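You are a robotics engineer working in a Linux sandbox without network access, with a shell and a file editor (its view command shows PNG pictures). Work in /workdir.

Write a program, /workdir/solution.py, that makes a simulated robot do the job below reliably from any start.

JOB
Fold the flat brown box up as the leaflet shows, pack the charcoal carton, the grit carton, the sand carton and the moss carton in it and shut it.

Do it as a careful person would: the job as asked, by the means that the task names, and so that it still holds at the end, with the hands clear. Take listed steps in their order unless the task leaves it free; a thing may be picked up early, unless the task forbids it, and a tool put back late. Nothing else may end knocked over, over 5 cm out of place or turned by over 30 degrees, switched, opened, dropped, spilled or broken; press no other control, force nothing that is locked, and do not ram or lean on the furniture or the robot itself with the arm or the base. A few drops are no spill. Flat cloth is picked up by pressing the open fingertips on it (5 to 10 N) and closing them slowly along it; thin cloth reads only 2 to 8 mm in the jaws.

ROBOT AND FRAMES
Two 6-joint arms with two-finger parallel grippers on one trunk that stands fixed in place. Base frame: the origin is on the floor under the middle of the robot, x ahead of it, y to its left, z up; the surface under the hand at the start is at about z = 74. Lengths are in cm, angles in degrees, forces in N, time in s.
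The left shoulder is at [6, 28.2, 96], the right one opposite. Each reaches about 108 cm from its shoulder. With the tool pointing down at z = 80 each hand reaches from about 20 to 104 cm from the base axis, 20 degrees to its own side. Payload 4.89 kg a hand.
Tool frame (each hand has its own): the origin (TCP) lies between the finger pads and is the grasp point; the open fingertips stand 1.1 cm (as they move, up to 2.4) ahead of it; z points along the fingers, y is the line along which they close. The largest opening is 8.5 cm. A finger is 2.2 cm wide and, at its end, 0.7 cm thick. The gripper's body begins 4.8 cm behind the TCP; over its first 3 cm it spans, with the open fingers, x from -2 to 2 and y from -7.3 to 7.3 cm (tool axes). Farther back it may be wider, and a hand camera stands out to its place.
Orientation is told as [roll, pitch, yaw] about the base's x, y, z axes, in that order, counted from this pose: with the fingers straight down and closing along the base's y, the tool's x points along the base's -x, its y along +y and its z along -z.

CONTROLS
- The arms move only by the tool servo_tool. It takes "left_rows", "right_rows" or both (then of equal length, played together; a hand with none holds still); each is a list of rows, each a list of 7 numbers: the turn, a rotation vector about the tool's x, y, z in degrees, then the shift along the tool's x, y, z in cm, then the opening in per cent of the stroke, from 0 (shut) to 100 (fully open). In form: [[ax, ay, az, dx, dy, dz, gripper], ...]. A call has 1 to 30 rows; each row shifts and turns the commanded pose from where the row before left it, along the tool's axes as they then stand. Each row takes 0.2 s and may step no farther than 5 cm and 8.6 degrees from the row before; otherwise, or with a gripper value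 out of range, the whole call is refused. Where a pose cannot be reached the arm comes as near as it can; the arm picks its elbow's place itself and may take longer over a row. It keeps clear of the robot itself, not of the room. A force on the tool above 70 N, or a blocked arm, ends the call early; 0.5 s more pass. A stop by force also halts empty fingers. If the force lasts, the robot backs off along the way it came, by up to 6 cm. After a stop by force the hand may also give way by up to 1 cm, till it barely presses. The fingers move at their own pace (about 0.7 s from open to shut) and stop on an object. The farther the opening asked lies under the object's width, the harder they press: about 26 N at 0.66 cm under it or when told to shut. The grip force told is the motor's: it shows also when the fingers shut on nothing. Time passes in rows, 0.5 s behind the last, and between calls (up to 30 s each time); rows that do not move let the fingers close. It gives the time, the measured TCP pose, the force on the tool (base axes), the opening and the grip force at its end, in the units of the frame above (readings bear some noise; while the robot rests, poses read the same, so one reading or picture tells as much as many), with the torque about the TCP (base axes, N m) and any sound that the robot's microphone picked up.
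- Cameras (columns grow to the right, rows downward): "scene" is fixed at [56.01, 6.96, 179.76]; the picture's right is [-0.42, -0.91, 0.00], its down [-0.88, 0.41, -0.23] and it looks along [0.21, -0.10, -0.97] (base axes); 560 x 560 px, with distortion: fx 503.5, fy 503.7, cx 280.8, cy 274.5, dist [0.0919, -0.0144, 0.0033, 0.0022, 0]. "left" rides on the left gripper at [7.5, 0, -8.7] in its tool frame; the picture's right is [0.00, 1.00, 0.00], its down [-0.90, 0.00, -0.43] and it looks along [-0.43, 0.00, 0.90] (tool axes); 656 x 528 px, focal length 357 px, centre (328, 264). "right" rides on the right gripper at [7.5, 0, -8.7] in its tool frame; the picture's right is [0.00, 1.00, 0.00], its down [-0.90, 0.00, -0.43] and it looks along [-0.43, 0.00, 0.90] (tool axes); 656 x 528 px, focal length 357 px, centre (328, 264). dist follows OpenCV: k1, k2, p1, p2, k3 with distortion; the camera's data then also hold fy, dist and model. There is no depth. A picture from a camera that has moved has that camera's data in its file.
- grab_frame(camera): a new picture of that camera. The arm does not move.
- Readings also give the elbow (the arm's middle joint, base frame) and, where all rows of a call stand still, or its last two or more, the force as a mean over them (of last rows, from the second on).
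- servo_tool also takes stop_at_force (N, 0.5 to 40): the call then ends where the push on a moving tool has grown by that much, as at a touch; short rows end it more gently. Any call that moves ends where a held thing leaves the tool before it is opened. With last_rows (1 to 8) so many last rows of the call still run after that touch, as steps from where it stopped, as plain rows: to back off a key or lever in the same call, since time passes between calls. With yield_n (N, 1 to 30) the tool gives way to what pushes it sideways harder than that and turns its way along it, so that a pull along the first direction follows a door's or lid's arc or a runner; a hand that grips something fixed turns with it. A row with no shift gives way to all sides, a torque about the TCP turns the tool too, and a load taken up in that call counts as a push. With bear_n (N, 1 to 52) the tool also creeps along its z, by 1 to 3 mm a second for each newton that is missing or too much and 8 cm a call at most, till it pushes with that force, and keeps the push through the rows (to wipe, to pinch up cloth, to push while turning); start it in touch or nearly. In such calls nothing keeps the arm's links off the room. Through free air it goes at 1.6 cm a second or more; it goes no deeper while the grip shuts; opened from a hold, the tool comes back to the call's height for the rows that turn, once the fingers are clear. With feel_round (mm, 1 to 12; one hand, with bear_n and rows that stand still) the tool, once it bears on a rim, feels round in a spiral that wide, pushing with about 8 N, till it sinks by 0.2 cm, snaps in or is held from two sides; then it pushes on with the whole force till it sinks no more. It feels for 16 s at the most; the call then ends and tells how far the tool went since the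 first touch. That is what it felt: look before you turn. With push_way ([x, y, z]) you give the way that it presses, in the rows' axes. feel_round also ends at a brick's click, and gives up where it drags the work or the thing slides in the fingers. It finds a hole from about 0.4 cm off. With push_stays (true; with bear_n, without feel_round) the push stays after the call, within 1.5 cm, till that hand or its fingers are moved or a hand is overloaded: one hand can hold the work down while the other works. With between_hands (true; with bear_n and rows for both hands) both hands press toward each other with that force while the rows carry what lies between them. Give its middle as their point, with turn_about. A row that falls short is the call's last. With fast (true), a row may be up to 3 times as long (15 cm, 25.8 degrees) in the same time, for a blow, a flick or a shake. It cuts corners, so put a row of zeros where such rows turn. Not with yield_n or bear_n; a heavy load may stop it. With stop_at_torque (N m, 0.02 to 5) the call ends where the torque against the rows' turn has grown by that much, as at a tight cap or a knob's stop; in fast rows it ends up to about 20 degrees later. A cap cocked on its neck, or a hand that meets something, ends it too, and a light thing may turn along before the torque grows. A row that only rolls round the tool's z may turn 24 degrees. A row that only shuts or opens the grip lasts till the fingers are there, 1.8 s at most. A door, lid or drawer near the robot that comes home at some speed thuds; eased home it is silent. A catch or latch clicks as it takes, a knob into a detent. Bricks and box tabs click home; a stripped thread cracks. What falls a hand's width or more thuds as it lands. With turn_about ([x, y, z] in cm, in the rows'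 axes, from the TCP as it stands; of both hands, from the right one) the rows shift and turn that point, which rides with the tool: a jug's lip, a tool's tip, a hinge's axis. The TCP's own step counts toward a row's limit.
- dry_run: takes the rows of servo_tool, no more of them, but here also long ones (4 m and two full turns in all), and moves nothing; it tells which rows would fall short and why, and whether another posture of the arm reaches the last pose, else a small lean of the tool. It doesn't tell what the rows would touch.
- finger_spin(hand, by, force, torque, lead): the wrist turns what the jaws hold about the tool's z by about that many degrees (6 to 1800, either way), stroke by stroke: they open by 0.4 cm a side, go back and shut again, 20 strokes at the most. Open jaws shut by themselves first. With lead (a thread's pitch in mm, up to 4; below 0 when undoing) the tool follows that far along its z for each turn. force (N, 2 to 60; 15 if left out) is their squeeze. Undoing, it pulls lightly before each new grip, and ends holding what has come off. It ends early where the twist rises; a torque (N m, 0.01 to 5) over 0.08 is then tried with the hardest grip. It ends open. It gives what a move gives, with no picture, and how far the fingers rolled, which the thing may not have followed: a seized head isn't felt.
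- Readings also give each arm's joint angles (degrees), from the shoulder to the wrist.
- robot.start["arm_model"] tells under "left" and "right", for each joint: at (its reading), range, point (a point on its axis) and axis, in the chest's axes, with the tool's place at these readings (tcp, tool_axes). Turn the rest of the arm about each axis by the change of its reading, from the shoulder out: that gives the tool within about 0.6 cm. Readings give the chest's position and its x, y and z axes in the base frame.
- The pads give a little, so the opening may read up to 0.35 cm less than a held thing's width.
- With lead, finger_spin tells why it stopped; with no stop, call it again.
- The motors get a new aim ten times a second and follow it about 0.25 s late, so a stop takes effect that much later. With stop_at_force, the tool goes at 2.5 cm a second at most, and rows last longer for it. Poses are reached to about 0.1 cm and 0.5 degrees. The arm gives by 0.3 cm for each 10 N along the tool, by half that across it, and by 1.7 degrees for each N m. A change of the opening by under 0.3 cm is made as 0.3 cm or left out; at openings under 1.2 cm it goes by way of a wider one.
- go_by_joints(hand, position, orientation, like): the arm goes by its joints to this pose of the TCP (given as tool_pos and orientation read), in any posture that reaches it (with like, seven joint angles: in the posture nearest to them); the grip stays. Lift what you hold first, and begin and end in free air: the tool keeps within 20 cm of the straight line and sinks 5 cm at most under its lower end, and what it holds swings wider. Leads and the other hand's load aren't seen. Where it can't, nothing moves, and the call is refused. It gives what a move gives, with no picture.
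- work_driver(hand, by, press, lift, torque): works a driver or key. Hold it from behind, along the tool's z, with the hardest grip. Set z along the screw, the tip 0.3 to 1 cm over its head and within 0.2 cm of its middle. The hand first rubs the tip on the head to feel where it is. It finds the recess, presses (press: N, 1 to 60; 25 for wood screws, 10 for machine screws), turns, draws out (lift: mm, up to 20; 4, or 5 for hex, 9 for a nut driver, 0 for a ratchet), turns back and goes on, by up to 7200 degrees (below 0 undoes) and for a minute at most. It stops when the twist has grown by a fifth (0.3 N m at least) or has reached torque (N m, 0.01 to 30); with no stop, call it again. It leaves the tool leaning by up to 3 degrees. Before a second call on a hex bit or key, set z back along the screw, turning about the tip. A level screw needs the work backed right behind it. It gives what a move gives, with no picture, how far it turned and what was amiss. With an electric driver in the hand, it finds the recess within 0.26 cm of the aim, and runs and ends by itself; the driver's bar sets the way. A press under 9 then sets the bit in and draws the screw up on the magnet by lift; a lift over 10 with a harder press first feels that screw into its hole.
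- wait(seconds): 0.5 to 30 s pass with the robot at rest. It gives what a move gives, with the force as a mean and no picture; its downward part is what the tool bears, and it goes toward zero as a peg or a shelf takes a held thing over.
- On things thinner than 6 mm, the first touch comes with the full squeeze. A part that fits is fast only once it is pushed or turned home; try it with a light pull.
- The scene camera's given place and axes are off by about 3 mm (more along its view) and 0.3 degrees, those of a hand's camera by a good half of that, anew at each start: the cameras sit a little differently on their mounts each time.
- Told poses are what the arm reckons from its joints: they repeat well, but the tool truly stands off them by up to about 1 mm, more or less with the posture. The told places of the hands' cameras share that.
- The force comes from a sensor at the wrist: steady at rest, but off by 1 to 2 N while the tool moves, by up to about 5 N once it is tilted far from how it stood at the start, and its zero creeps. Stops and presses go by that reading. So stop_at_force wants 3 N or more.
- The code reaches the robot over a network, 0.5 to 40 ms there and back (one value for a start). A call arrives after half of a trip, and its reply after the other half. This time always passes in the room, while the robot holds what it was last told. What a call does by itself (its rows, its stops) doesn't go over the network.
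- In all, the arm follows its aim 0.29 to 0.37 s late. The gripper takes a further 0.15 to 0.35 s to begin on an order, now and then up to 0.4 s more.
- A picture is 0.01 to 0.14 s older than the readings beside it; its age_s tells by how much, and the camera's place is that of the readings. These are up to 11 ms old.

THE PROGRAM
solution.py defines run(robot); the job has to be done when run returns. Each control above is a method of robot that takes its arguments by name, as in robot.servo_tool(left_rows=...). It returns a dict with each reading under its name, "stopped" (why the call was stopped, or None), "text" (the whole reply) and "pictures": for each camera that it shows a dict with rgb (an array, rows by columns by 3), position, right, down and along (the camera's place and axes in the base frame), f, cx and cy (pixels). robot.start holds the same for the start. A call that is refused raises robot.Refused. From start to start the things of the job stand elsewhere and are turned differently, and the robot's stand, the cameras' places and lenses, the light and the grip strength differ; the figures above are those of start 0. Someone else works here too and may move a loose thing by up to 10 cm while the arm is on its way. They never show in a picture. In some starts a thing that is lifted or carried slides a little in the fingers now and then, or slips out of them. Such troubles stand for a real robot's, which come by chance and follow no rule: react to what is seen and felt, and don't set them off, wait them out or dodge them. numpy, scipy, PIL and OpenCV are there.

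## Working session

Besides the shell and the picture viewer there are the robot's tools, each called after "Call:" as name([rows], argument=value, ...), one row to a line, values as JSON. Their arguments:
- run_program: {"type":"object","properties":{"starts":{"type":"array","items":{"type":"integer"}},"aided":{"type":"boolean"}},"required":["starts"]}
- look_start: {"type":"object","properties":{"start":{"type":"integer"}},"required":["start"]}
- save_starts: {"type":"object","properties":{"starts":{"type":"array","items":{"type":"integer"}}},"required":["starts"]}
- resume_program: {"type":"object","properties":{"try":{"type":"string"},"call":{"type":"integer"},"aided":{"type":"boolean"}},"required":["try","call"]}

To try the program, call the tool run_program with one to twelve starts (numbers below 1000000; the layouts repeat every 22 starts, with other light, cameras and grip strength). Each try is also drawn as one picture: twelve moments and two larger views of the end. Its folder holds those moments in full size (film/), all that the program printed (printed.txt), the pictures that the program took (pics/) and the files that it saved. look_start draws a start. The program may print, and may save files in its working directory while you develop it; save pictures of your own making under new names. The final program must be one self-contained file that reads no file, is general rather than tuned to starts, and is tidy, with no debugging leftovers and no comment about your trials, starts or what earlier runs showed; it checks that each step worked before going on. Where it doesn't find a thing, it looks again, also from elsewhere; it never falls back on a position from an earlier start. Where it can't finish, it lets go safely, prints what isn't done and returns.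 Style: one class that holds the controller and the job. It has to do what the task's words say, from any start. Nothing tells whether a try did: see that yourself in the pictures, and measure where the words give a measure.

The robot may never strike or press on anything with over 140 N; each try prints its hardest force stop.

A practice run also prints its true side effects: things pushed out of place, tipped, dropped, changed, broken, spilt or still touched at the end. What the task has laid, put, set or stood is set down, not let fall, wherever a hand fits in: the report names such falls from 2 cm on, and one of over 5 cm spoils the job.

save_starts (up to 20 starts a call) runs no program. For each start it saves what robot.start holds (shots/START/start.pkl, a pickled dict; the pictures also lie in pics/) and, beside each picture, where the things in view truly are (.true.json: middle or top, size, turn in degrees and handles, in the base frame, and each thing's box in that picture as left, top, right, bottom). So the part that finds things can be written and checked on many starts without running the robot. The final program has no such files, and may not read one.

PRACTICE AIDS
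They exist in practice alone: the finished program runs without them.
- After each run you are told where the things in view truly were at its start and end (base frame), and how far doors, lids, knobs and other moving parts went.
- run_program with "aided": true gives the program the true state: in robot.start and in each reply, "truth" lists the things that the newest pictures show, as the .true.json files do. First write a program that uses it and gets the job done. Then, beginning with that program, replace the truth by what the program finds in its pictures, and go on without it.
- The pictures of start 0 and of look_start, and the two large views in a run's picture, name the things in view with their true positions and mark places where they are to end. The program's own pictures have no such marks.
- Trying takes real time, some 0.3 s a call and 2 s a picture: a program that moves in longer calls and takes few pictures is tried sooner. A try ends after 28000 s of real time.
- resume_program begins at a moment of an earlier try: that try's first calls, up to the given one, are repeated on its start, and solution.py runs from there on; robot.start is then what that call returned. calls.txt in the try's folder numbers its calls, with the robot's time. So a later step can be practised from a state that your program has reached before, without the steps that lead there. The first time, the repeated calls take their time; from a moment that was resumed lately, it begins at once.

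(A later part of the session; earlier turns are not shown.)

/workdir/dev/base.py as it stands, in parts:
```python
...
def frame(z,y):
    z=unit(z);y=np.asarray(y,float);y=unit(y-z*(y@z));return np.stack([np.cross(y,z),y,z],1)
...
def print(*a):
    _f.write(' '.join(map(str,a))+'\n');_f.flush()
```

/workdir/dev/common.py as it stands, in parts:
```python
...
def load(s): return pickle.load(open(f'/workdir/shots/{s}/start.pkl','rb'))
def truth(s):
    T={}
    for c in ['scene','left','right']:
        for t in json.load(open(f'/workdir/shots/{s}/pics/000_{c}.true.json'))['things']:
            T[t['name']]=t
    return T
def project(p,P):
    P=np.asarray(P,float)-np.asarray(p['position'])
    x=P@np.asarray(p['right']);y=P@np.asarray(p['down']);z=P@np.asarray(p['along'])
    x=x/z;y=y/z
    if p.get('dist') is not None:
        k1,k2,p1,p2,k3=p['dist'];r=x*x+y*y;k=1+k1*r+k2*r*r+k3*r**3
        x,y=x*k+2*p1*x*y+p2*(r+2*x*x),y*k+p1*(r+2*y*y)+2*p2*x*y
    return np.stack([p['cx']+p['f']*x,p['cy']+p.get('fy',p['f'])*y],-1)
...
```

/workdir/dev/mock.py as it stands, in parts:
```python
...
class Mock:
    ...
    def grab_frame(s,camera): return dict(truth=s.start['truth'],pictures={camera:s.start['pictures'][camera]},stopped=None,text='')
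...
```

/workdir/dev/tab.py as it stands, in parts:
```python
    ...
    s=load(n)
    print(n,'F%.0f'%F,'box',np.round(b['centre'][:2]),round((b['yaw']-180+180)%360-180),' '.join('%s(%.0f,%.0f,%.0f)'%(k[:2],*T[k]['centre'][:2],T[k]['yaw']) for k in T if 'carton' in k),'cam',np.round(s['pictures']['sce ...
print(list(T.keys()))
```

```bash
cd /workdir/dev && mkdir -p old && mv e*.py lib.py base.py old/ && cat > p1.py <<'E'
"""Fold the flat brown box as its leaflet shows, pack the four cartons in it and shut it.

Places on the box are given in the box frame: the origin lies on the table under the middle of
the box's floor, u points away from the robot, v from the lid to the front wall and z up.
Lengths are in cm, angles in degrees and forces in N.
"""
import cv2
import numpy as np
from scipy.optimize import linear_sum_assignment
from scipy.spatial.transform import Rotation

TABLE = 74.0
UP = np.array([0.0, 0.0, 1.0])
FRONT, BACK = (0, 1), (0, -1)
HANDS = ("left", "right")
TOOL_DOWN = np.diag([-1.0, 1.0, -1.0])
STROKE = 8.5
SHOULDER_AXIS = {"left": (6.0, 42.0), "right": (6.0, -42.0)}

# The top view that pictures are resampled to: rows run along x, columns along y.
CELL = 0.25
GRID = np.stack(np.meshgrid(np.arange(50, 112, CELL), np.arange(-78, 52, CELL), indexing="ij"), -1)

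CARTON = np.array([6.2, 4.4, 2.1])
# Each carton's colour as (blueness, greenness), and its place in the box, in packing order.
CARTON_COLOUR = {"charcoal": (0.05, 0.0), "grit": (0.9, 0.05), "sand": (-1.2, 0.55), "moss": (0.0, 0.5)}
CARTON_SLOT = {"charcoal": (3.3, -3.7), "grit": (-3.3, -3.7), "sand": (3.3, 3.0), "moss": (-3.3, 3.0)}

# Each panel: the panel it hangs on, the way it points when flat, and its corners as
# (distance that way, place along the crease). The first corner lies on the crease.
CARD = 0.3
SIDE = [(8.65, -8.35), (13.95, -8.35), (13.95, 8.35), (8.65, 8.35)]
EAR = np.array([(8.35, 8.95), (14.2, 8.95), (14.2, 12.75), (12.25, 13.8), (8.35, 13.8)])
WALL = [(8.65, -8.7), (13.95, -8.7), (13.95, 8.7), (8.65, 8.7)]
WING = [(8.25, -14.6), (11.4, -17.0), (12.7, -19.7), (12.7, -27.9), (8.25, -29.5)]
PANELS = {
    "floor": (None, FRONT, [(-8.65, -8.65), (8.65, -8.65), (8.65, 8.65), (-8.65, 8.65)]),
    "near side": ("floor", (-1, 0), SIDE),
    "far side": ("floor", (1, 0), SIDE),
    "near back ear": ("near side", BACK, EAR * (1, -1)),
    "far back ear": ("far side", BACK, EAR),
    "near front ear": ("near side", FRONT, EAR * (1, -1)),
    "far front ear": ("far side", FRONT, EAR),
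    "front wall": ("floor", FRONT, WALL),
    "wall top": ("front wall", FRONT, [(13.95, -8.4), (14.65, -8.3), (14.65, 8.3), (13.95, 8.4)]),
    "inner wall": ("wall top", FRONT, [(14.65, -8.3), (19.7, -8.1), (19.7, 8.1), (14.65, 8.3)]),
    "back wall": ("floor", BACK, WALL),
    "lid": ("back wall", BACK, [(13.95, -8.25), (30.25, -8.25), (30.25, 8.25), (13.95, 8.25)]),
    "near wing": ("lid", (-1, 0), WING),
    "far wing": ("lid", (1, 0), WING),
    "flap": ("lid", BACK, [(30.25, -7.7), (34.75, -6.5), (34.75, 6.5), (30.25, 7.7)]),
}


def vec(x, y, z=0.0):
    return np.array([x, y, z], float)


def sin(angle):
    return np.sin(np.radians(angle))


def cos(angle):
    return np.cos(np.radians(angle))


def wrap(angle, period=360):
    return (angle + period / 2) % period - period / 2


def turn(axis, angle):
    return Rotation.from_rotvec(np.asarray(axis, float) * angle, degrees=True).as_matrix()


def tool(yaw, lean=0, toward=FRONT):
    """Axes of a tool that points down, is turned by yaw and leans its body toward a direction."""
    return turn((-toward[1], toward[0], 0), lean) @ turn(UP, yaw) @ TOOL_DOWN


def placed(points, place):
    """Points of a thing that stands on the table at place = (x, y, yaw), in the base frame."""
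    return np.asarray(points, float) @ turn(UP, place[2]).T + (place[0], place[1], TABLE)


def block(u, v, z=(0.0,)):
    return np.array([(a, b, c) for a in u for b in v for c in z], float)


class BoxPacker:
    """The arms' controller, the eyes and the job."""

E
cat > p2.py <<'E'
    # ------------------------------------------------------------------ seeing

    def look(self, *cameras):
        return [self.analyse(self.robot.grab_frame(camera=c)["pictures"][c], c) for c in cameras]

    def analyse(self, picture, camera):
        """Add to a picture what each pixel's colour says: card or mat, and carton or not."""
        rgb = cv2.GaussianBlur(np.asarray(picture["rgb"], np.float32), (0, 0), 0.7) + 4
        red, green, blue = np.moveaxis(np.log(rgb), -1, 0)
        blueness, greenness, bright = blue - red, green - (red + blue) / 2, rgb.max(-1)
        clear = np.ones(bright.shape, np.float32)
        if camera in HANDS:
            rows, columns = np.indices(bright.shape)
            down, aside = (rows - picture["cy"]) / picture["f"], abs(columns - picture["cx"]) / picture["f"]
            clear[(down > 0.08) & ((down > 0.6) | (aside > self.width(camera) / 28 - 0.02))] = 0
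        mat = (blueness > 0.1) & (blueness < 0.7) & (abs(greenness - 0.06) < 0.15) & (bright > 40) & (clear > 0)
        mat_blueness = np.median(blueness[mat]) if mat.any() else 0.35
        mat_bright = np.percentile(bright[mat], 70) if mat.any() else 150
        warmth = np.clip(-(blueness + 0.08) / 0.4, -1, 1) * (greenness < 0.3) * (bright > 24) * clear
        grey = (blueness > -0.22) & (blueness < 0.5 * mat_blueness)
        dark = (blueness > -0.22) & (blueness < 0.85 * mat_blueness) & (bright < 0.42 * mat_bright)
        carton = grey | dark | (greenness > 0.27) | (blueness > mat_blueness + 0.24)
        return dict(picture, clear=clear, warmth=warmth.astype(np.float32), mat=(mat & ~carton).astype(np.float32),
                    carton=(2 * carton - 1).astype(np.float32) * clear, bright=bright,
                    colour=np.dstack([blueness, greenness]))

    @staticmethod
    def project(picture, points):
        """Pixels and depths of points of the base frame."""
        axes = np.array([picture["right"], picture["down"], picture["along"]], float)
        x, y, depth = np.moveaxis((points - np.asarray(picture["position"], float)) @ axes.T, -1, 0)
        x, y = x / np.maximum(depth, 0.5), y / np.maximum(depth, 0.5)
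        if picture.get("dist") is not None:
            k1, k2, p1, p2, k3 = picture["dist"]
            r = np.minimum(x * x + y * y, 1.5)
            k = 1 + k1 * r + k2 * r ** 2 + k3 * r ** 3
            x, y = x * k + 2 * p1 * x * y + p2 * (r + 2 * x * x), y * k + 2 * p2 * x * y + p1 * (r + 2 * y * y)
        pixels = np.stack([picture["cx"] + picture["f"] * x, picture["cy"] + picture.get("fy", picture["f"]) * y], -1)
        return pixels.astype(np.float32), depth

    @staticmethod
    def sample(layer, pixels):
        pixels = pixels.astype(np.float32)
        return cv2.remap(layer, pixels[..., 0], pixels[..., 1], cv2.INTER_LINEAR)

    def top_view(self, picture, layer, height=0.0):
        points = np.dstack([GRID, np.full(GRID.shape[:2], TABLE + height)])
        return self.sample(picture[layer], self.project(picture, points)[0])

    @staticmethod
    def footprint(solids):
        """The cells of the top view that convex solids cover."""
        cover = np.zeros(GRID.shape[:2], np.uint8)
        for solid in solids:
            corners = np.round((solid[:, :2] - GRID[0, 0]) / CELL).astype(np.int32)
            cv2.fillConvexPoly(cover, cv2.convexHull(corners[:, ::-1].copy()), 1)
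        return cover

    def outline(self, picture, solids):
        """Points along the outline that convex solids show in a picture, and its outward normals."""
        cover = np.zeros(picture["clear"].shape, np.uint8)
        points, normals = [np.zeros((0, 3))], [np.zeros((0, 2))]
        for solid in solids:
            pixels, depth = self.project(picture, solid)
            if depth.min() < 2:
                return points[0], normals[0]
            hull = cv2.convexHull(pixels, returnPoints=False)[:, 0]
            cv2.fillConvexPoly(cover, np.round(pixels[hull]).astype(np.int32), 1)
            for a, b in zip(hull, np.roll(hull, -1)):
                count = int(np.linalg.norm(solid[b] - solid[a]) / 0.45)
                along = pixels[b] - pixels[a]
                if count > 2 and np.linalg.norm(along) > 5:
                    points.append(np.linspace(solid[a], solid[b], count + 1)[1:-1])
                    normals.append(np.tile((along[1], -along[0]) / np.linalg.norm(along), (count - 1, 1)))
        points, normals = np.vstack(points), np.vstack(normals)
        if not len(points):
            return points, normals
        beside = (self.project(picture, points)[0] + 2.5 * normals)[None]
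        keep = (self.sample(cover, beside)[0] == 0) & (self.sample(picture["clear"], beside)[0] > 0.9)
        return points[keep], normals[keep]

    def edges(self, picture, layer, solids, reach):
        """Where the layer falls from positive to negative within reach of the solids' outline.

        Gives the points that have such an edge, their normals, the edges' offsets in pixels, and
        how many points of the outline are in view.
        """
        points, normals = self.outline(picture, solids)
        if not len(points):
            return points, normals, np.zeros(0), 0
        pixels, depth = self.project(picture, points)
        span = int(np.clip(reach * picture["f"] / np.median(depth), 2, 30))
        steps = np.arange(-span - 4, span + 4.1, 0.5)
        profile = self.sample(picture[layer], pixels[:, None] + steps[:, None] * normals[:, None])
        windows = np.lib.stride_tricks.sliding_window_view(profile, 17, axis=1)
        inside, outside = windows[..., :6].mean(-1), windows[..., -6:].mean(-1)
        fall = windows[..., 4:8].mean(-1) - windows[..., 9:13].mean(-1)
        score = fall * (inside > 0.35) * (outside < -0.55) * (1 - 0.3 * abs(steps[8:-8]) / span)
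        rows, best = np.arange(len(points)), score.argmax(1)
        slope = np.maximum(-np.diff(windows[rows, best, 3:14]), 0) + 1e-6
        offset = steps[8:-8][best] + slope @ np.arange(-2.25, 2.3, 0.5) / slope.sum(1)
        found = score[rows, best] > 0.4
        return points[found], normals[found], offset[found], len(points)

    def fit(self, pictures, layer, solids, place, reaches):
        """Move a thing's place till its outline lies on the pictures' edges.

        Gives the place, the number of outline points that agree and their share of those in view.
        """
        place, agree, seen = np.array(place, float), 0, 0
        for reach in reaches:
            slopes, misses, weights, seen = [], [], [], 0
            for picture in pictures:
                points, normals, offset, count = self.edges(picture, layer, [placed(s, place) for s in solids], reach)
                pixels, depth = self.project(picture, points)
                swing = np.cross(UP, points - vec(*place[:2])) * np.radians(1)
                shifts = [self.project(picture, points + 0.1 * way)[0] - pixels for way in (vec(1, 0), vec(0, 1), swing)]
                scale = picture["f"] / depth
                slopes.append(np.stack([10 * (s * normals).sum(1) / scale for s in shifts], 1))
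                misses.append(offset / scale)
                weights.append(np.minimum(scale / 9, 1) ** 3)
                seen += count
            slope, miss, weight = np.vstack(slopes), np.concatenate(misses), np.concatenate(weights)
            if len(miss) < 10:
                return place, 0, 0.0
            change = np.zeros(3)
            for tolerance in np.geomspace(reach, 0.15, 6):
                trust = weight / (1 + ((miss - slope @ change) / tolerance) ** 2) ** 2
                change = np.linalg.solve((slope.T * trust) @ slope + np.diag([0.02, 0.02, 1e-4]), slope.T @ (trust * miss))
            agree = int((abs(miss - slope @ change) < 0.3).sum())
            place += change
        return place, agree, agree / max(seen, 1)

    @staticmethod
    def panels(angles):
        """The corners of each panel in the box frame, with the creases bent by these angles."""
        frames, solids = {None: (np.eye(3), np.zeros(3))}, {}
        for name, (parent, way, corners) in PANELS.items():
            out = vec(*way)
            crease = out * corners[0][0] + UP * CARD / 2
            bend = turn(np.cross(out, UP), angles.get(name, 0))
            axes, origin = frames[parent]
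            axes, origin = frames[name] = axes @ bend, origin + axes @ (crease - bend @ crease)
            flat = [out * d + abs(np.cross(out, UP)) * s + UP * z for z in (0, CARD) for d, s in corners]
            solids[name] = np.array(flat) @ axes.T + origin
        return solids

    def search_box(self, pictures, solids, guess, yaws):
        """The place at which the box's shape covers the most card and has the most mat around it."""
        on_mat = GRID[..., 0] > self.mat_near + 0.5
        views = [self.top_view(p, "warmth") for p in pictures]
        views = [(view * (abs(view) > 0.6) * on_mat)[::2, ::2].astype(np.float32) for view in views]
        anchor = np.round((guess[:2] - GRID[0, 0]) / CELL / 2).astype(int)
        best = (-np.inf, guess)
        for yaw in yaws:
            score = 0
            for picture, view in zip(pictures, views):
                eye = np.asarray(picture["position"], float)
                rays = [placed(s, (*guess[:2], yaw)) - eye for s in solids]
                shape = self.footprint([eye + r * (TABLE - eye[2]) / np.minimum(r[:, 2:], -3) for r in rays])[::2, ::2]
                kernel = 3.0 * shape - 2.0 * cv2.dilate(shape, np.ones((9, 9), np.uint8))
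                score = score + cv2.filter2D(view, -1, kernel, anchor=(int(anchor[1]), int(anchor[0])),
                                             borderType=cv2.BORDER_CONSTANT)
            if score.max() > best[0]:
                best = (score.max(), np.array([*GRID[::2, ::2][np.unravel_index(score.argmax(), score.shape)], yaw]))
        return best[1]

    def measure_mat(self, pictures):
        """Find the mat's near and left edges. Tells whether enough of it is in view."""
        mat = np.max([self.top_view(p, "mat") for p in pictures], 0) > 0.5
        mat = cv2.morphologyEx(mat.astype(np.uint8), cv2.MORPH_OPEN, np.ones((5, 5), np.uint8))
        rows, columns = np.flatnonzero(mat.sum(1) * CELL > 20), np.flatnonzero(mat.sum(0) * CELL > 15)
        if not len(rows) or not len(columns):
            return False
        self.mat_near, self.mat_left = GRID[rows[0], 0, 0], GRID[0, columns[-1], 1]
        return True

    def fit_carton(self, pictures, place):
        """A carton's exact place and its colour, or None if there is no carton about there."""
        solid = block((-0.5, 0.5), (-0.5, 0.5), (0, 1)) * CARTON + UP * CARD * self.in_box(place)
        place, agree, share = self.fit(pictures, "carton", [solid], place, (1.2, 0.7, 0.4))
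        if agree < 20 or share < 0.55:
            return None
        top = placed(block(np.linspace(-2.8, 2.8, 9), np.linspace(-1.9, 1.9, 7), (CARTON[2],)), place)
        colours = []
        for picture in pictures:
            pixels = self.project(picture, top)[0][None]
            colours.extend(self.sample(picture["colour"], pixels)[self.sample(picture["carton"], pixels) > 0.5])
        return (place, np.median(colours, 0), share) if len(colours) > 20 else None

    def spot_cartons(self, picture):
        """The carton-shaped things on the mat in one picture, as fit_carton gives them."""
        view = self.top_view(picture, "carton", CARTON[2] / 2)
        x, y = np.meshgrid(*[np.arange(-6.5, 6.6, CELL)] * 2, indexing="ij")
        yaws, scores = np.arange(-90, 90, 15), []
        for yaw in yaws:
            out = np.maximum(abs(x * cos(yaw) + y * sin(yaw)) - CARTON[0] / 2, abs(y * cos(yaw) - x * sin(yaw)) - CARTON[1] / 2)
            body, ring = out < 0, (out > 0.5) & (out < 1.5)
            scores.append(cv2.filter2D(view, -1, body / body.sum() - ring / ring.sum(), borderType=cv2.BORDER_CONSTANT))
        score = np.max(scores, 0) * (GRID[..., 0] > self.mat_near - 2) * (GRID[..., 1] < self.mat_left + 5)
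        found = []
        for _ in range(7):
            cell = np.unravel_index(score.argmax(), score.shape)
            if score[cell] < 1.0:
                break
            found.append(self.fit_carton([picture], (*GRID[cell], yaws[np.argmax([s[cell] for s in scores])])))
            score[np.linalg.norm(GRID - GRID[cell], axis=-1) < 4] = 0
        return [carton for carton in found if carton]

E
cat > vt.py <<'E'
import sys,time
from common import *
src=open('p1.py').read()+open('p2.py').read()
exec(src)
np.set_printoptions(precision=2,suppress=True,linewidth=200)
B=BoxPacker();B.width=lambda h:8.5;B.in_box=lambda p:False
for n in range(22):
    d=load(n);T=truth(n);t0=time.time()
    P={c:B.analyse(d['pictures'][c],c) for c in('left','right','scene')}
    B.measure_mat([P['left'],P['right']])
    S=list(B.panels({}).values())
    g=B.search_box(list(P.values()),S,np.array([80.,-10,0]),range(-45,46,5))
    b=T['flat brown box'];tr=np.array([*b['centre'][:2],wrap(b['yaw']-180)])
    f=B.fit(list(P.values()),'warmth',S,g,(2,1,.5))
    o=f'{n} mat {B.mat_near} {B.mat_left} box {f[0]-tr} {f[1]} {f[2]:.2f} |'
    C={k:np.array([*t['centre'][:2],t['yaw']]) for k,t in T.items() if 'carton' in k}
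    for c in ('left','scene'):
        for p,col,sh in B.spot_cartons(P[c]):
            k=min(C,key=lambda k:np.linalg.norm(C[k][:2]-p[:2]));e=np.linalg.norm(C[k][:2]-p[:2])
            o+=f' {k[:2]} {e:.1f}/{wrap(C[k][2]-p[2],180):.0f}/{sh:.1f}' if e<2 else f' FALSE{p}{sh:.1f}'
        o+=' |'
    print(o,'%.1fs'%(time.time()-t0))
E
python3 vt.py
```

```text
0 mat 61.75 25.0 box [-0.38  0.03 -0.19] 249 0.46 | mo 0.1/0/1.0 ch 0.5/0/0.9 | mo 0.5/0/1.0 ch 0.5/3/0.8 gr 0.8/1/0.8 FALSE[ 66.43 -33.93 -89.86]0.7 FALSE[110.36   9.02 -90.95]0.6 | 0.6s
1 mat 61.75 25.0 box [-0.17 -0.18 -0.2 ] 247 0.44 | ch 0.2/-2/1.0 sa 0.3/0/0.8 | ch 0.8/4/0.6 sa 0.7/-2/0.9 mo 1.1/0/1.0 gr 0.9/2/1.0 | 0.6s
2 mat 62.0 25.75 box [-0.1  -0.02  0.52] 143 0.24 | mo 0.1/1/1.0 gr 0.1/0/0.9 | mo 1.1/-1/1.0 sa 1.3/-2/0.6 FALSE[ 78.26 -73.95 -75.13]0.6 | 0.5s
3 mat 62.0 25.5 box [-0.24 -0.06 -0.4 ] 363 0.65 | ch 0.4/0/0.9 | ch 0.4/1/0.9 sa 0.6/-1/0.7 | 0.5s
4 mat 66.5 20.0 box [-0.59 -0.16 -0.56] 211 0.41 | | ch 0.6/0/0.7 mo 0.4/-1/1.0 sa 0.3/0/0.8 gr 0.3/0/1.0 | 0.5s
5 mat 61.5 15.25 box [-0.38 -0.04  0.79] 252 0.43 | gr 0.2/-1/0.9 | gr 0.5/-0/1.0 mo 0.7/-1/0.7 | 0.5s
6 mat 62.0 30.25 box [ 0.03 -0.04  0.  ] 424 0.79 | | ch 0.2/6/0.7 mo 0.1/-0/1.0 sa 0.2/-2/0.7 gr 0.2/-1/1.0 | 0.5s
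7 mat 66.5 20.25 box [-0.47  0.15 -0.35] 407 0.79 | ch 0.1/-1/0.6 mo 0.0/0/0.9 gr 0.2/1/0.8 | | 0.5s
8 mat 62.0 35.25 box [ 0.06 -0.12  0.15] 267 0.48 | ch 0.2/4/0.9 gr 0.3/1/0.8 | FALSE[91.75 15.2   5.18]1.0 | 0.5s
9 mat 62.0 30.25 box [0.1  0.08 0.08] 388 0.70 | gr 0.1/0/0.9 mo 0.1/2/1.0 ch 0.2/-0/0.6 | sa 0.8/4/0.8 gr 0.7/1/1.0 | 0.5s
10 mat 62.0 25.25 box [0.08 0.31 0.69] 189 0.38 | ch 0.1/-0/0.9 | ch 0.7/-1/0.9 gr 0.9/-2/1.0 FALSE[94.74 23.7  -2.82]0.8 | 0.5s
11 mat 61.75 15.0 box [-0.42 -0.28  0.37] 251 0.43 | ch 0.2/0/0.8 gr 0.4/2/0.7 | mo 0.3/3/0.9 gr 0.0/0/0.7 | 0.5s
12 mat 61.75 15.25 box [-0.26  0.08 -0.13] 220 0.39 | ch 0.2/6/0.7 sa 0.2/-0/0.6 | mo 0.8/0/1.0 ch 0.7/4/0.8 gr 1.0/-0/0.8 FALSE[109.18   1.02 -86.94]0.6 | 0.5s
13 mat 61.75 39.5 box [-0.21  0.09 -0.2 ] 269 0.52 | | ch 0.5/11/0.6 mo 0.5/1/1.0 sa 0.7/2/0.8 gr 0.6/1/0.9 | 0.5s
14 mat 62.0 25.0 box [-0.12 -0.28 -0.35] 275 0.45 | ch 0.2/0/1.0 gr 0.2/-0/1.0 | ch 1.0/0/1.0 gr 1.0/-2/1.0 | 0.5s
15 mat 61.75 25.75 box [-0.25  0.13 -0.34] 271 0.50 | ch 0.1/-0/0.9 | ch 0.6/-1/0.6 sa 0.2/0/0.6 | 0.6s
16 mat 66.75 30.5 box [-0.19  0.17 -0.38] 291 0.60 | mo 0.3/-0/1.0 gr 0.3/-0/1.0 sa 0.2/-0/0.6 | | 0.5s
17 mat 62.0 35.25 box [-0.08  0.04  0.07] 365 0.66 | ch 0.2/-2/0.9 sa 0.0/-1/0.8 | sa 0.2/-0/0.9 FALSE[ 67.45  26.16 -92.58]0.7 mo 0.3/-0/1.0 FALSE[ 76.51   5.4  -82.6 ]0.8 gr 0.3/-1/1.0 | 0.5s
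18 mat 62.0 25.25 box [-0.03  0.05 -0.63] 240 0.40 | mo 0.1/0/1.0 | mo 1.1/-1/1.0 | 0.5s
19 mat 61.75 35.0 box [-0.17  0.13  0.88] 334 0.57 | mo 0.1/1/1.0 ch 0.4/-1/0.7 gr 0.2/-0/0.9 | mo 0.9/1/1.0 ch 0.9/0/0.6 gr 0.7/-2/0.8 | 0.5s
20 mat 62.0 15.0 box [-0.05 -0.18 -0.16] 355 0.62 | ch 0.4/-1/0.9 gr 0.6/3/0.8 | mo 0.3/-0/1.0 sa 0.3/-1/0.6 gr 0.5/-0/0.7 | 0.5s
21 mat 61.75 29.0 box [ 0.11 -0.27 -0.25] 329 0.70 | ch 0.3/-0/0.7 gr 0.2/0/1.0 | | 0.5s
```

```bash
cd /workdir/dev && cat > p3.py <<'E'
    def __init__(self, robot):
        self.robot = robot
        self.reading = robot.start
        self.aim = {hand: self.pose(hand) for hand in HANDS}
        self.opening = {hand: float(np.clip(self.width(hand), 0, STROKE)) for hand in HANDS}
        self.pressing = set()
        self.box = np.array([80.0, -15.0, 0.0])
        self.creases = {}
        self.cartons = {}
        self.packed = []
        self.mat_near = self.mat_left = None

    # ------------------------------------------------------------------ moving

    def pose(self, hand):
        axes = Rotation.from_euler("xyz", self.reading[hand + "_orientation"], degrees=True).as_matrix()
        return np.array(self.reading[hand + "_tool_pos"], float), axes @ TOOL_DOWN

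    def width(self, hand):
        return self.reading[hand + "_width"]

    def force(self, hand):
        """The force on a tool, in the box's axes."""
        return turn(UP, -self.box[2]) @ self.reading[hand + "_force"]

    @staticmethod
    def tip_length(opening):
        return np.interp(opening, [1.7, 3.4, 4.7, 6.0, 7.2, 8.5], [2.38, 2.3, 2.13, 1.88, 1.52, 1.06])

    def tip(self, hand):
        """The middle of a hand's fingertips, in the box frame."""
        position, axes = self.pose(hand)
        return self.to_box(position + axes[:, 2] * self.tip_length(self.width(hand)))

    def to_box(self, point):
        return (point - vec(*self.box[:2], TABLE)) @ turn(UP, self.box[2])

    def at(self, point, axes, opening=0.0, facing=None, thick=0.66):
        """The waypoint that puts the fingertips at a point of the box frame.

        With facing, they just touch the plane through the point that faces that way.
        """
        point = vec(*point)
        if facing is not None:
            point = point + vec(*facing) * (abs(axes.T @ vec(*facing)) @ (1.1, thick, 0))
        return placed(point - axes[:, 2] * self.tip_length(opening), self.box), turn(UP, self.box[2]) @ axes, opening

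    def over(self, hand, goal, height=10):
        """Waypoints that go up till the fingertips are at that height, across, and down to the goal."""
        here, there = (np.maximum(p, (-np.inf, -np.inf, TABLE + 2.4 + height)) for p in (self.aim[hand][0], goal[0]))
        return [(here, None, None), (there, *goal[1:]), goal]

    def rows(self, hand, waypoints, step):
        """Rows through (position, axes, opening) waypoints; None keeps a part as it was."""
        (position, axes), opening, rows = self.aim[hand], self.opening[hand], []
        for goal in waypoints:
            target, target_axes, opening = (old if new is None else new for old, new in zip((position, axes, opening), goal))
            spin = Rotation.from_matrix(axes.T @ target_axes).as_rotvec(degrees=True)
            count = max(1, int(np.ceil(max(np.linalg.norm(target - position) / step, np.linalg.norm(spin) / 8.4))))
            shift = (target - position) / count
            for _ in range(count):
                row = [*map(float, spin / count), *map(float, axes.T @ shift), float(100 * opening / STROKE)]
                position, axes = position + shift, axes @ turn(spin, 1 / count)
                rows.append((row, position, axes, opening))
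        return rows

    def move(self, step=4.5, left=None, right=None, **options):
        """Take one hand or both through waypoints. Tells whether they went all the way."""
        plan = {hand: self.rows(hand, way, step) for hand, way in zip(HANDS, (left, right)) if way}
        length = max(map(len, plan.values()))
        for rows in plan.values():
            rows += [([0.0] * 6 + rows[-1][0][6:], *rows[-1][1:])] * (length - len(rows))
        for first in range(0, length, 30):
            part = {hand: rows[first:first + 30] for hand, rows in plan.items()}
            self.reading = self.robot.servo_tool(
                **{hand + "_rows": [row[0] for row in rows] for hand, rows in part.items()}, **options)
            arrived = not self.reading["stopped"]
            for hand, rows in part.items():
                _, position, axes, self.opening[hand] = rows[-1]
                give = 0.8 + 0.06 * np.linalg.norm(self.force(hand))
                short = np.linalg.norm(self.pose(hand)[0] - position) > give
                self.aim[hand] = self.pose(hand) if short or self.reading["stopped"] else (position, axes)
                arrived = arrived and not short
            if not arrived:
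                return False
        return True

    def go(self, hand, waypoints, step=4.5, **options):
        """Take a hand through waypoints on which nothing should stop it."""
        if not self.move(step, **{hand: waypoints}, **options):
            raise RuntimeError(f"the {hand} hand was held up ({self.reading['stopped'] or 'out of reach'})")

    def go_both(self, left, right, step=4.5):
        if not self.move(step, left, right):
            raise RuntimeError(f"the hands were held up ({self.reading['stopped'] or 'out of reach'})")

    def press(self, hand, spot, axes):
        """Pin the card to the table with the shut fingertips, and keep it so."""
        self.go(hand, [self.at((*spot, 0.6), axes, facing=UP)])
        self.move(**{hand: STAY * 5}, bear_n=35, push_stays=True, push_way=list(map(float, self.aim[hand][1].T @ -UP)))
        self.aim[hand] = self.pose(hand)
        self.pressing.add(hand)
        if self.force(hand)[2] < 20:
            raise RuntimeError(f"the {hand} hand got no hold on the card")

    def release(self, hand):
        """End a press. The arm has given under it, so it first has to unbend."""
        if hand in self.pressing:
            self.pressing.remove(hand)
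            position = self.aim[hand][0]
            self.aim[hand] = (position - 1.8 * UP, self.aim[hand][1])
            self.move(**{hand: [(position + rise * UP, None, None) for rise in (-1, 0, 2)] + STAY})
            self.aim[hand] = self.pose(hand)

    @staticmethod
    def spare_reach(hand, position, axes):
        """How much farther an arm could stretch than it has to for a pose of its tool."""
        wrist = position - 24.25 * axes[:, 2] - vec(*SHOULDER_AXIS[hand], 96)
        distance = np.linalg.norm(wrist[:2])
        pan = np.arctan2(wrist[1], wrist[0]) + np.sign(SHOULDER_AXIS[hand][1]) * np.arcsin(13.7 / distance)
        link = np.array([-axes[2, 2], axes[:2, 2] @ (np.cos(pan), np.sin(pan))])
        return 81.7 - np.linalg.norm((np.sqrt(distance ** 2 - 13.7 ** 2), wrist[2]) - 10 * link / np.linalg.norm(link))

E
cat > p4.py <<'E'
    def survey(self, round_=0):
        """Pictures of the whole mat with both hands high above it, from other places in later rounds."""
        x, left_y, right_y = [(74, 14, -20), (66, 26, -8), (76, 4, -28), (58, 10, -16)][round_ % 4]
        ways = [self.over(hand, (vec(x, y, 114), tool(0), STROKE), 14) for hand, y in zip(HANDS, (left_y, right_y))]
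        self.go_both(*[way + STAY for way in ways])
        return self.look("left", "right", "scene")

    def see_box(self, pictures, spread=10):
        """Update the box's place from pictures. Tells whether it was found."""
        solids = list(self.panels(self.creases).values())
        rough = self.search_box(pictures, solids, self.box, self.box[2] + np.arange(-spread, spread + 1, 5))
        fits = [self.fit(pictures, "warmth", solids, start, (2, 1, 0.5)) for start in (self.box, rough)]
        place, agree, _ = max(fits, key=lambda found: found[1])
        if agree >= 70:
            self.box = place
        return agree >= 70

    def see_cartons(self, pictures):
        """Update the places of the cartons that are not packed yet. Tells whether all were found."""
        found = []
        for rough, _, _ in sorted((c for p in pictures for c in self.spot_cartons(p)), key=lambda c: -c[2]):
            taken = [self.slot(name) for name in self.packed] + [carton[0] for carton in found]
            if all(np.linalg.norm(rough[:2] - other[:2]) > 3 for other in taken):
                found += filter(None, [self.fit_carton(pictures, rough)])
        names = [name for name in CARTON_COLOUR if name not in self.packed]
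        cost = np.array([[np.linalg.norm((colour - CARTON_COLOUR[name]) * (1, 2)) - share for _, colour, share in found]
                         for name in names])
        self.cartons = {names[i]: found[j][0] for i, j in zip(*linear_sum_assignment(cost))}
        return len(self.cartons) == len(names)

    def find_things(self):
        for round_ in range(4):
            pictures = self.survey(round_)
            if self.mat_near is None and not self.measure_mat(pictures[:2]):
                continue
            if self.see_box(pictures, spread=45) and self.see_cartons(pictures):
                return
        raise RuntimeError("the box and the cartons were not all found")

    def in_box(self, place):
        return bool(abs(self.to_box(vec(*place[:2]))[:2]).max() < 8.65)

    def slot(self, name):
        return np.array([*placed(vec(*CARTON_SLOT[name]), self.box)[:2], self.box[2] + 90])

    def drag(self, goal, depth=0.3, step=1.5):
        """Slide the flat blank toward a place under the fingertips of both hands."""
        def touch(z):
            return self.at((-2, 8, z), tool(-60, 25, (-0.5, 0.866)), facing=UP), self.at((-2, -20, z), tool(45), facing=UP)

        start = self.box
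        self.go_both(*[self.over(hand, goal, 5) for hand, goal in zip(HANDS, touch(1.5))])
        way = [touch(0.5), touch(0), touch(-depth), touch(-depth)]
        for self.box in np.linspace(start, goal, int(np.linalg.norm((goal - start) * (1, 1, 0.4)) / step) + 2)[1:]:
            way.append(touch(-depth))
        self.go_both(*zip(*way, touch(-depth), touch(0.5), touch(24), touch(24)))

E
sed -i 's/^STROKE = 8.5/STROKE = 8.5\nSTAY = [(None, None, None)]/' p1.py
cat > dbg.py <<'E'

# ---------------- dev only
import sys,pickle,builtins,traceback
np.set_printoptions(precision=2,suppress=True,linewidth=200)
_f=open('log.txt','w')
def log(*a):
    _f.write(' '.join(map(str,a))+'\n');_f.flush()
def print(*a): log('PRINT',*a);builtins.print(*a)
class Spy:
    def __init__(s,r): s.r=r;s.start=r.start;s.Refused=r.Refused;s.T={};s.n=0;s.note(r.start);s.pics=[];s.job=None
    def note(s,r):
        t=r.get('truth') or []
        for x in (t if isinstance(t,list) else t['things']): s.T[x['name']]=x
    def hinges(s):
        b=s.T.get('flat brown box')
        if not b: return ''
        return f"true {b['centre']} {wrap(b['yaw']-180):.0f} tilt {b['tilt']} "+' '.join(''.join(w[0] for w in n[15:].split()).upper()+'=%.0f'%t['now'] for n,t in sorted(s.T.items()) if 'now' in t and 'box' in n and abs(t['now'])>1)
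    def where(s): return '>'.join(f'{f.name}:{f.lineno}' for f in traceback.extract_stack()[:-2] if f.filename==__file__ and f.name not in('move','go','go_both','run','<listcomp>','look','wrapped'))[-60:]
    def grab_frame(s,camera):
        r=s.r.grab_frame(camera=camera);s.n+=1;s.note(r);j=s.job
        s.pics.append(dict(n=s.n,cam=camera,where=s.where(),T=dict(s.T),box=j.box.copy(),creases=dict(j.creases),width={h:j.width(h) for h in HANDS},mat=(j.mat_near,j.mat_left),packed=list(j.packed)))
        pickle.dump(s.pics,open('pics.pkl','wb'))
        return r
    def wait(s,**k): s.n+=1;return s.r.wait(**k)
    def servo_tool(s,**k):
        r=s.r.servo_tool(**k);s.n+=1;j=s.job;j.reading=r
        o=f"{s.n} t={r['time_s']:.0f} {s.where()}"
        for h in HANDS:
            if h+'_rows' in k: o+=f" {h[0]} {j.tip(h)} F{j.force(h).round(1)} w{j.width(h)}"
        x=[l for l in r['text'].split('\n') if any(w in l for w in('heard','leant','short'))]
        log(o,r['stopped'] or '',*x)
        return r
def _wrap(name,after):
    f=getattr(BoxPacker,name)
    def wrapped(s,*a,**k):
        r=f(s,*a,**k);after(s,r,*a);return r
    setattr(BoxPacker,name,wrapped)
_wrap('see_box',lambda s,r,*a:log('  BOX',r,s.box,s.robot.hinges()))
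_wrap('see_cartons',lambda s,r,*a:log('  CARTONS',r,*[f"{k} {p}"+(f" e{p[:2]-s.robot.T[k+' carton']['centre'][:2]}" if k+' carton' in s.robot.T else '') for k,p in s.cartons.items()]))
def make(robot):
    spy=Spy(robot);spy.job=BoxPacker(spy);return spy.job
E
cat > x1.py <<'E'
def run(robot):
    c=make(robot)
    try: c.find_things()
    except RuntimeError as e: log(e)
    k=int(abs(c.box[0])*100)%4
    depth,step=[(.0,1.5),(.6,4),(0,4),(-.1,.7)][k]
    for i in range(2):
        goal=np.array([c.mat_near+9,max(c.box[1]-3,-22) if i==0 else goal[1],0]);b0=c.box.copy()
        c.drag(goal,depth,step);c.see_box(c.look('left','right','scene'),20)
        log('DRAG',depth,step,'asked',goal-b0,'got',c.box-b0)
E
cat > mk.sh <<'E'
#!/bin/bash
cd /workdir/dev; cat p1.py p3.py p2.py p4.py $(ls p[5-9].py 2>/dev/null) > ../solution.py; [ -n "$1" ] && cat dbg.py $1 >> ../solution.py; python3 -m py_compile ../solution.py
E
chmod +x mk.sh; ./mk.sh x1.py; python3 - <<'E'
import re
s=open('/workdir/dev/p2.py').read()
s=s.replace("""        rows, columns = np.flatnonzero(mat.sum(1) * CELL > 20), np.flatnonzero(mat.sum(0) * CELL > 15)
""","""        _, labels, stats, _ = cv2.connectedComponentsWithStats(mat)
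        mat = mat * (stats[labels, cv2.CC_STAT_AREA] * CELL ** 2 > 300)
        rows, columns = np.flatnonzero(mat.sum(1) * CELL > 15), np.flatnonzero(mat.sum(0) * CELL > 15)
""")
open('/workdir/dev/p2.py','w').write(s)
E
./mk.sh x1.py; for n in 3 8 20 2 16; do python3 mock.py $n; done
```

```text
calls 10 t 28.2
calls 8 t 20.799999999999997
calls 8 t 22.799999999999997
calls 8 t 21.6
calls 8 t 26.400000000000002
```

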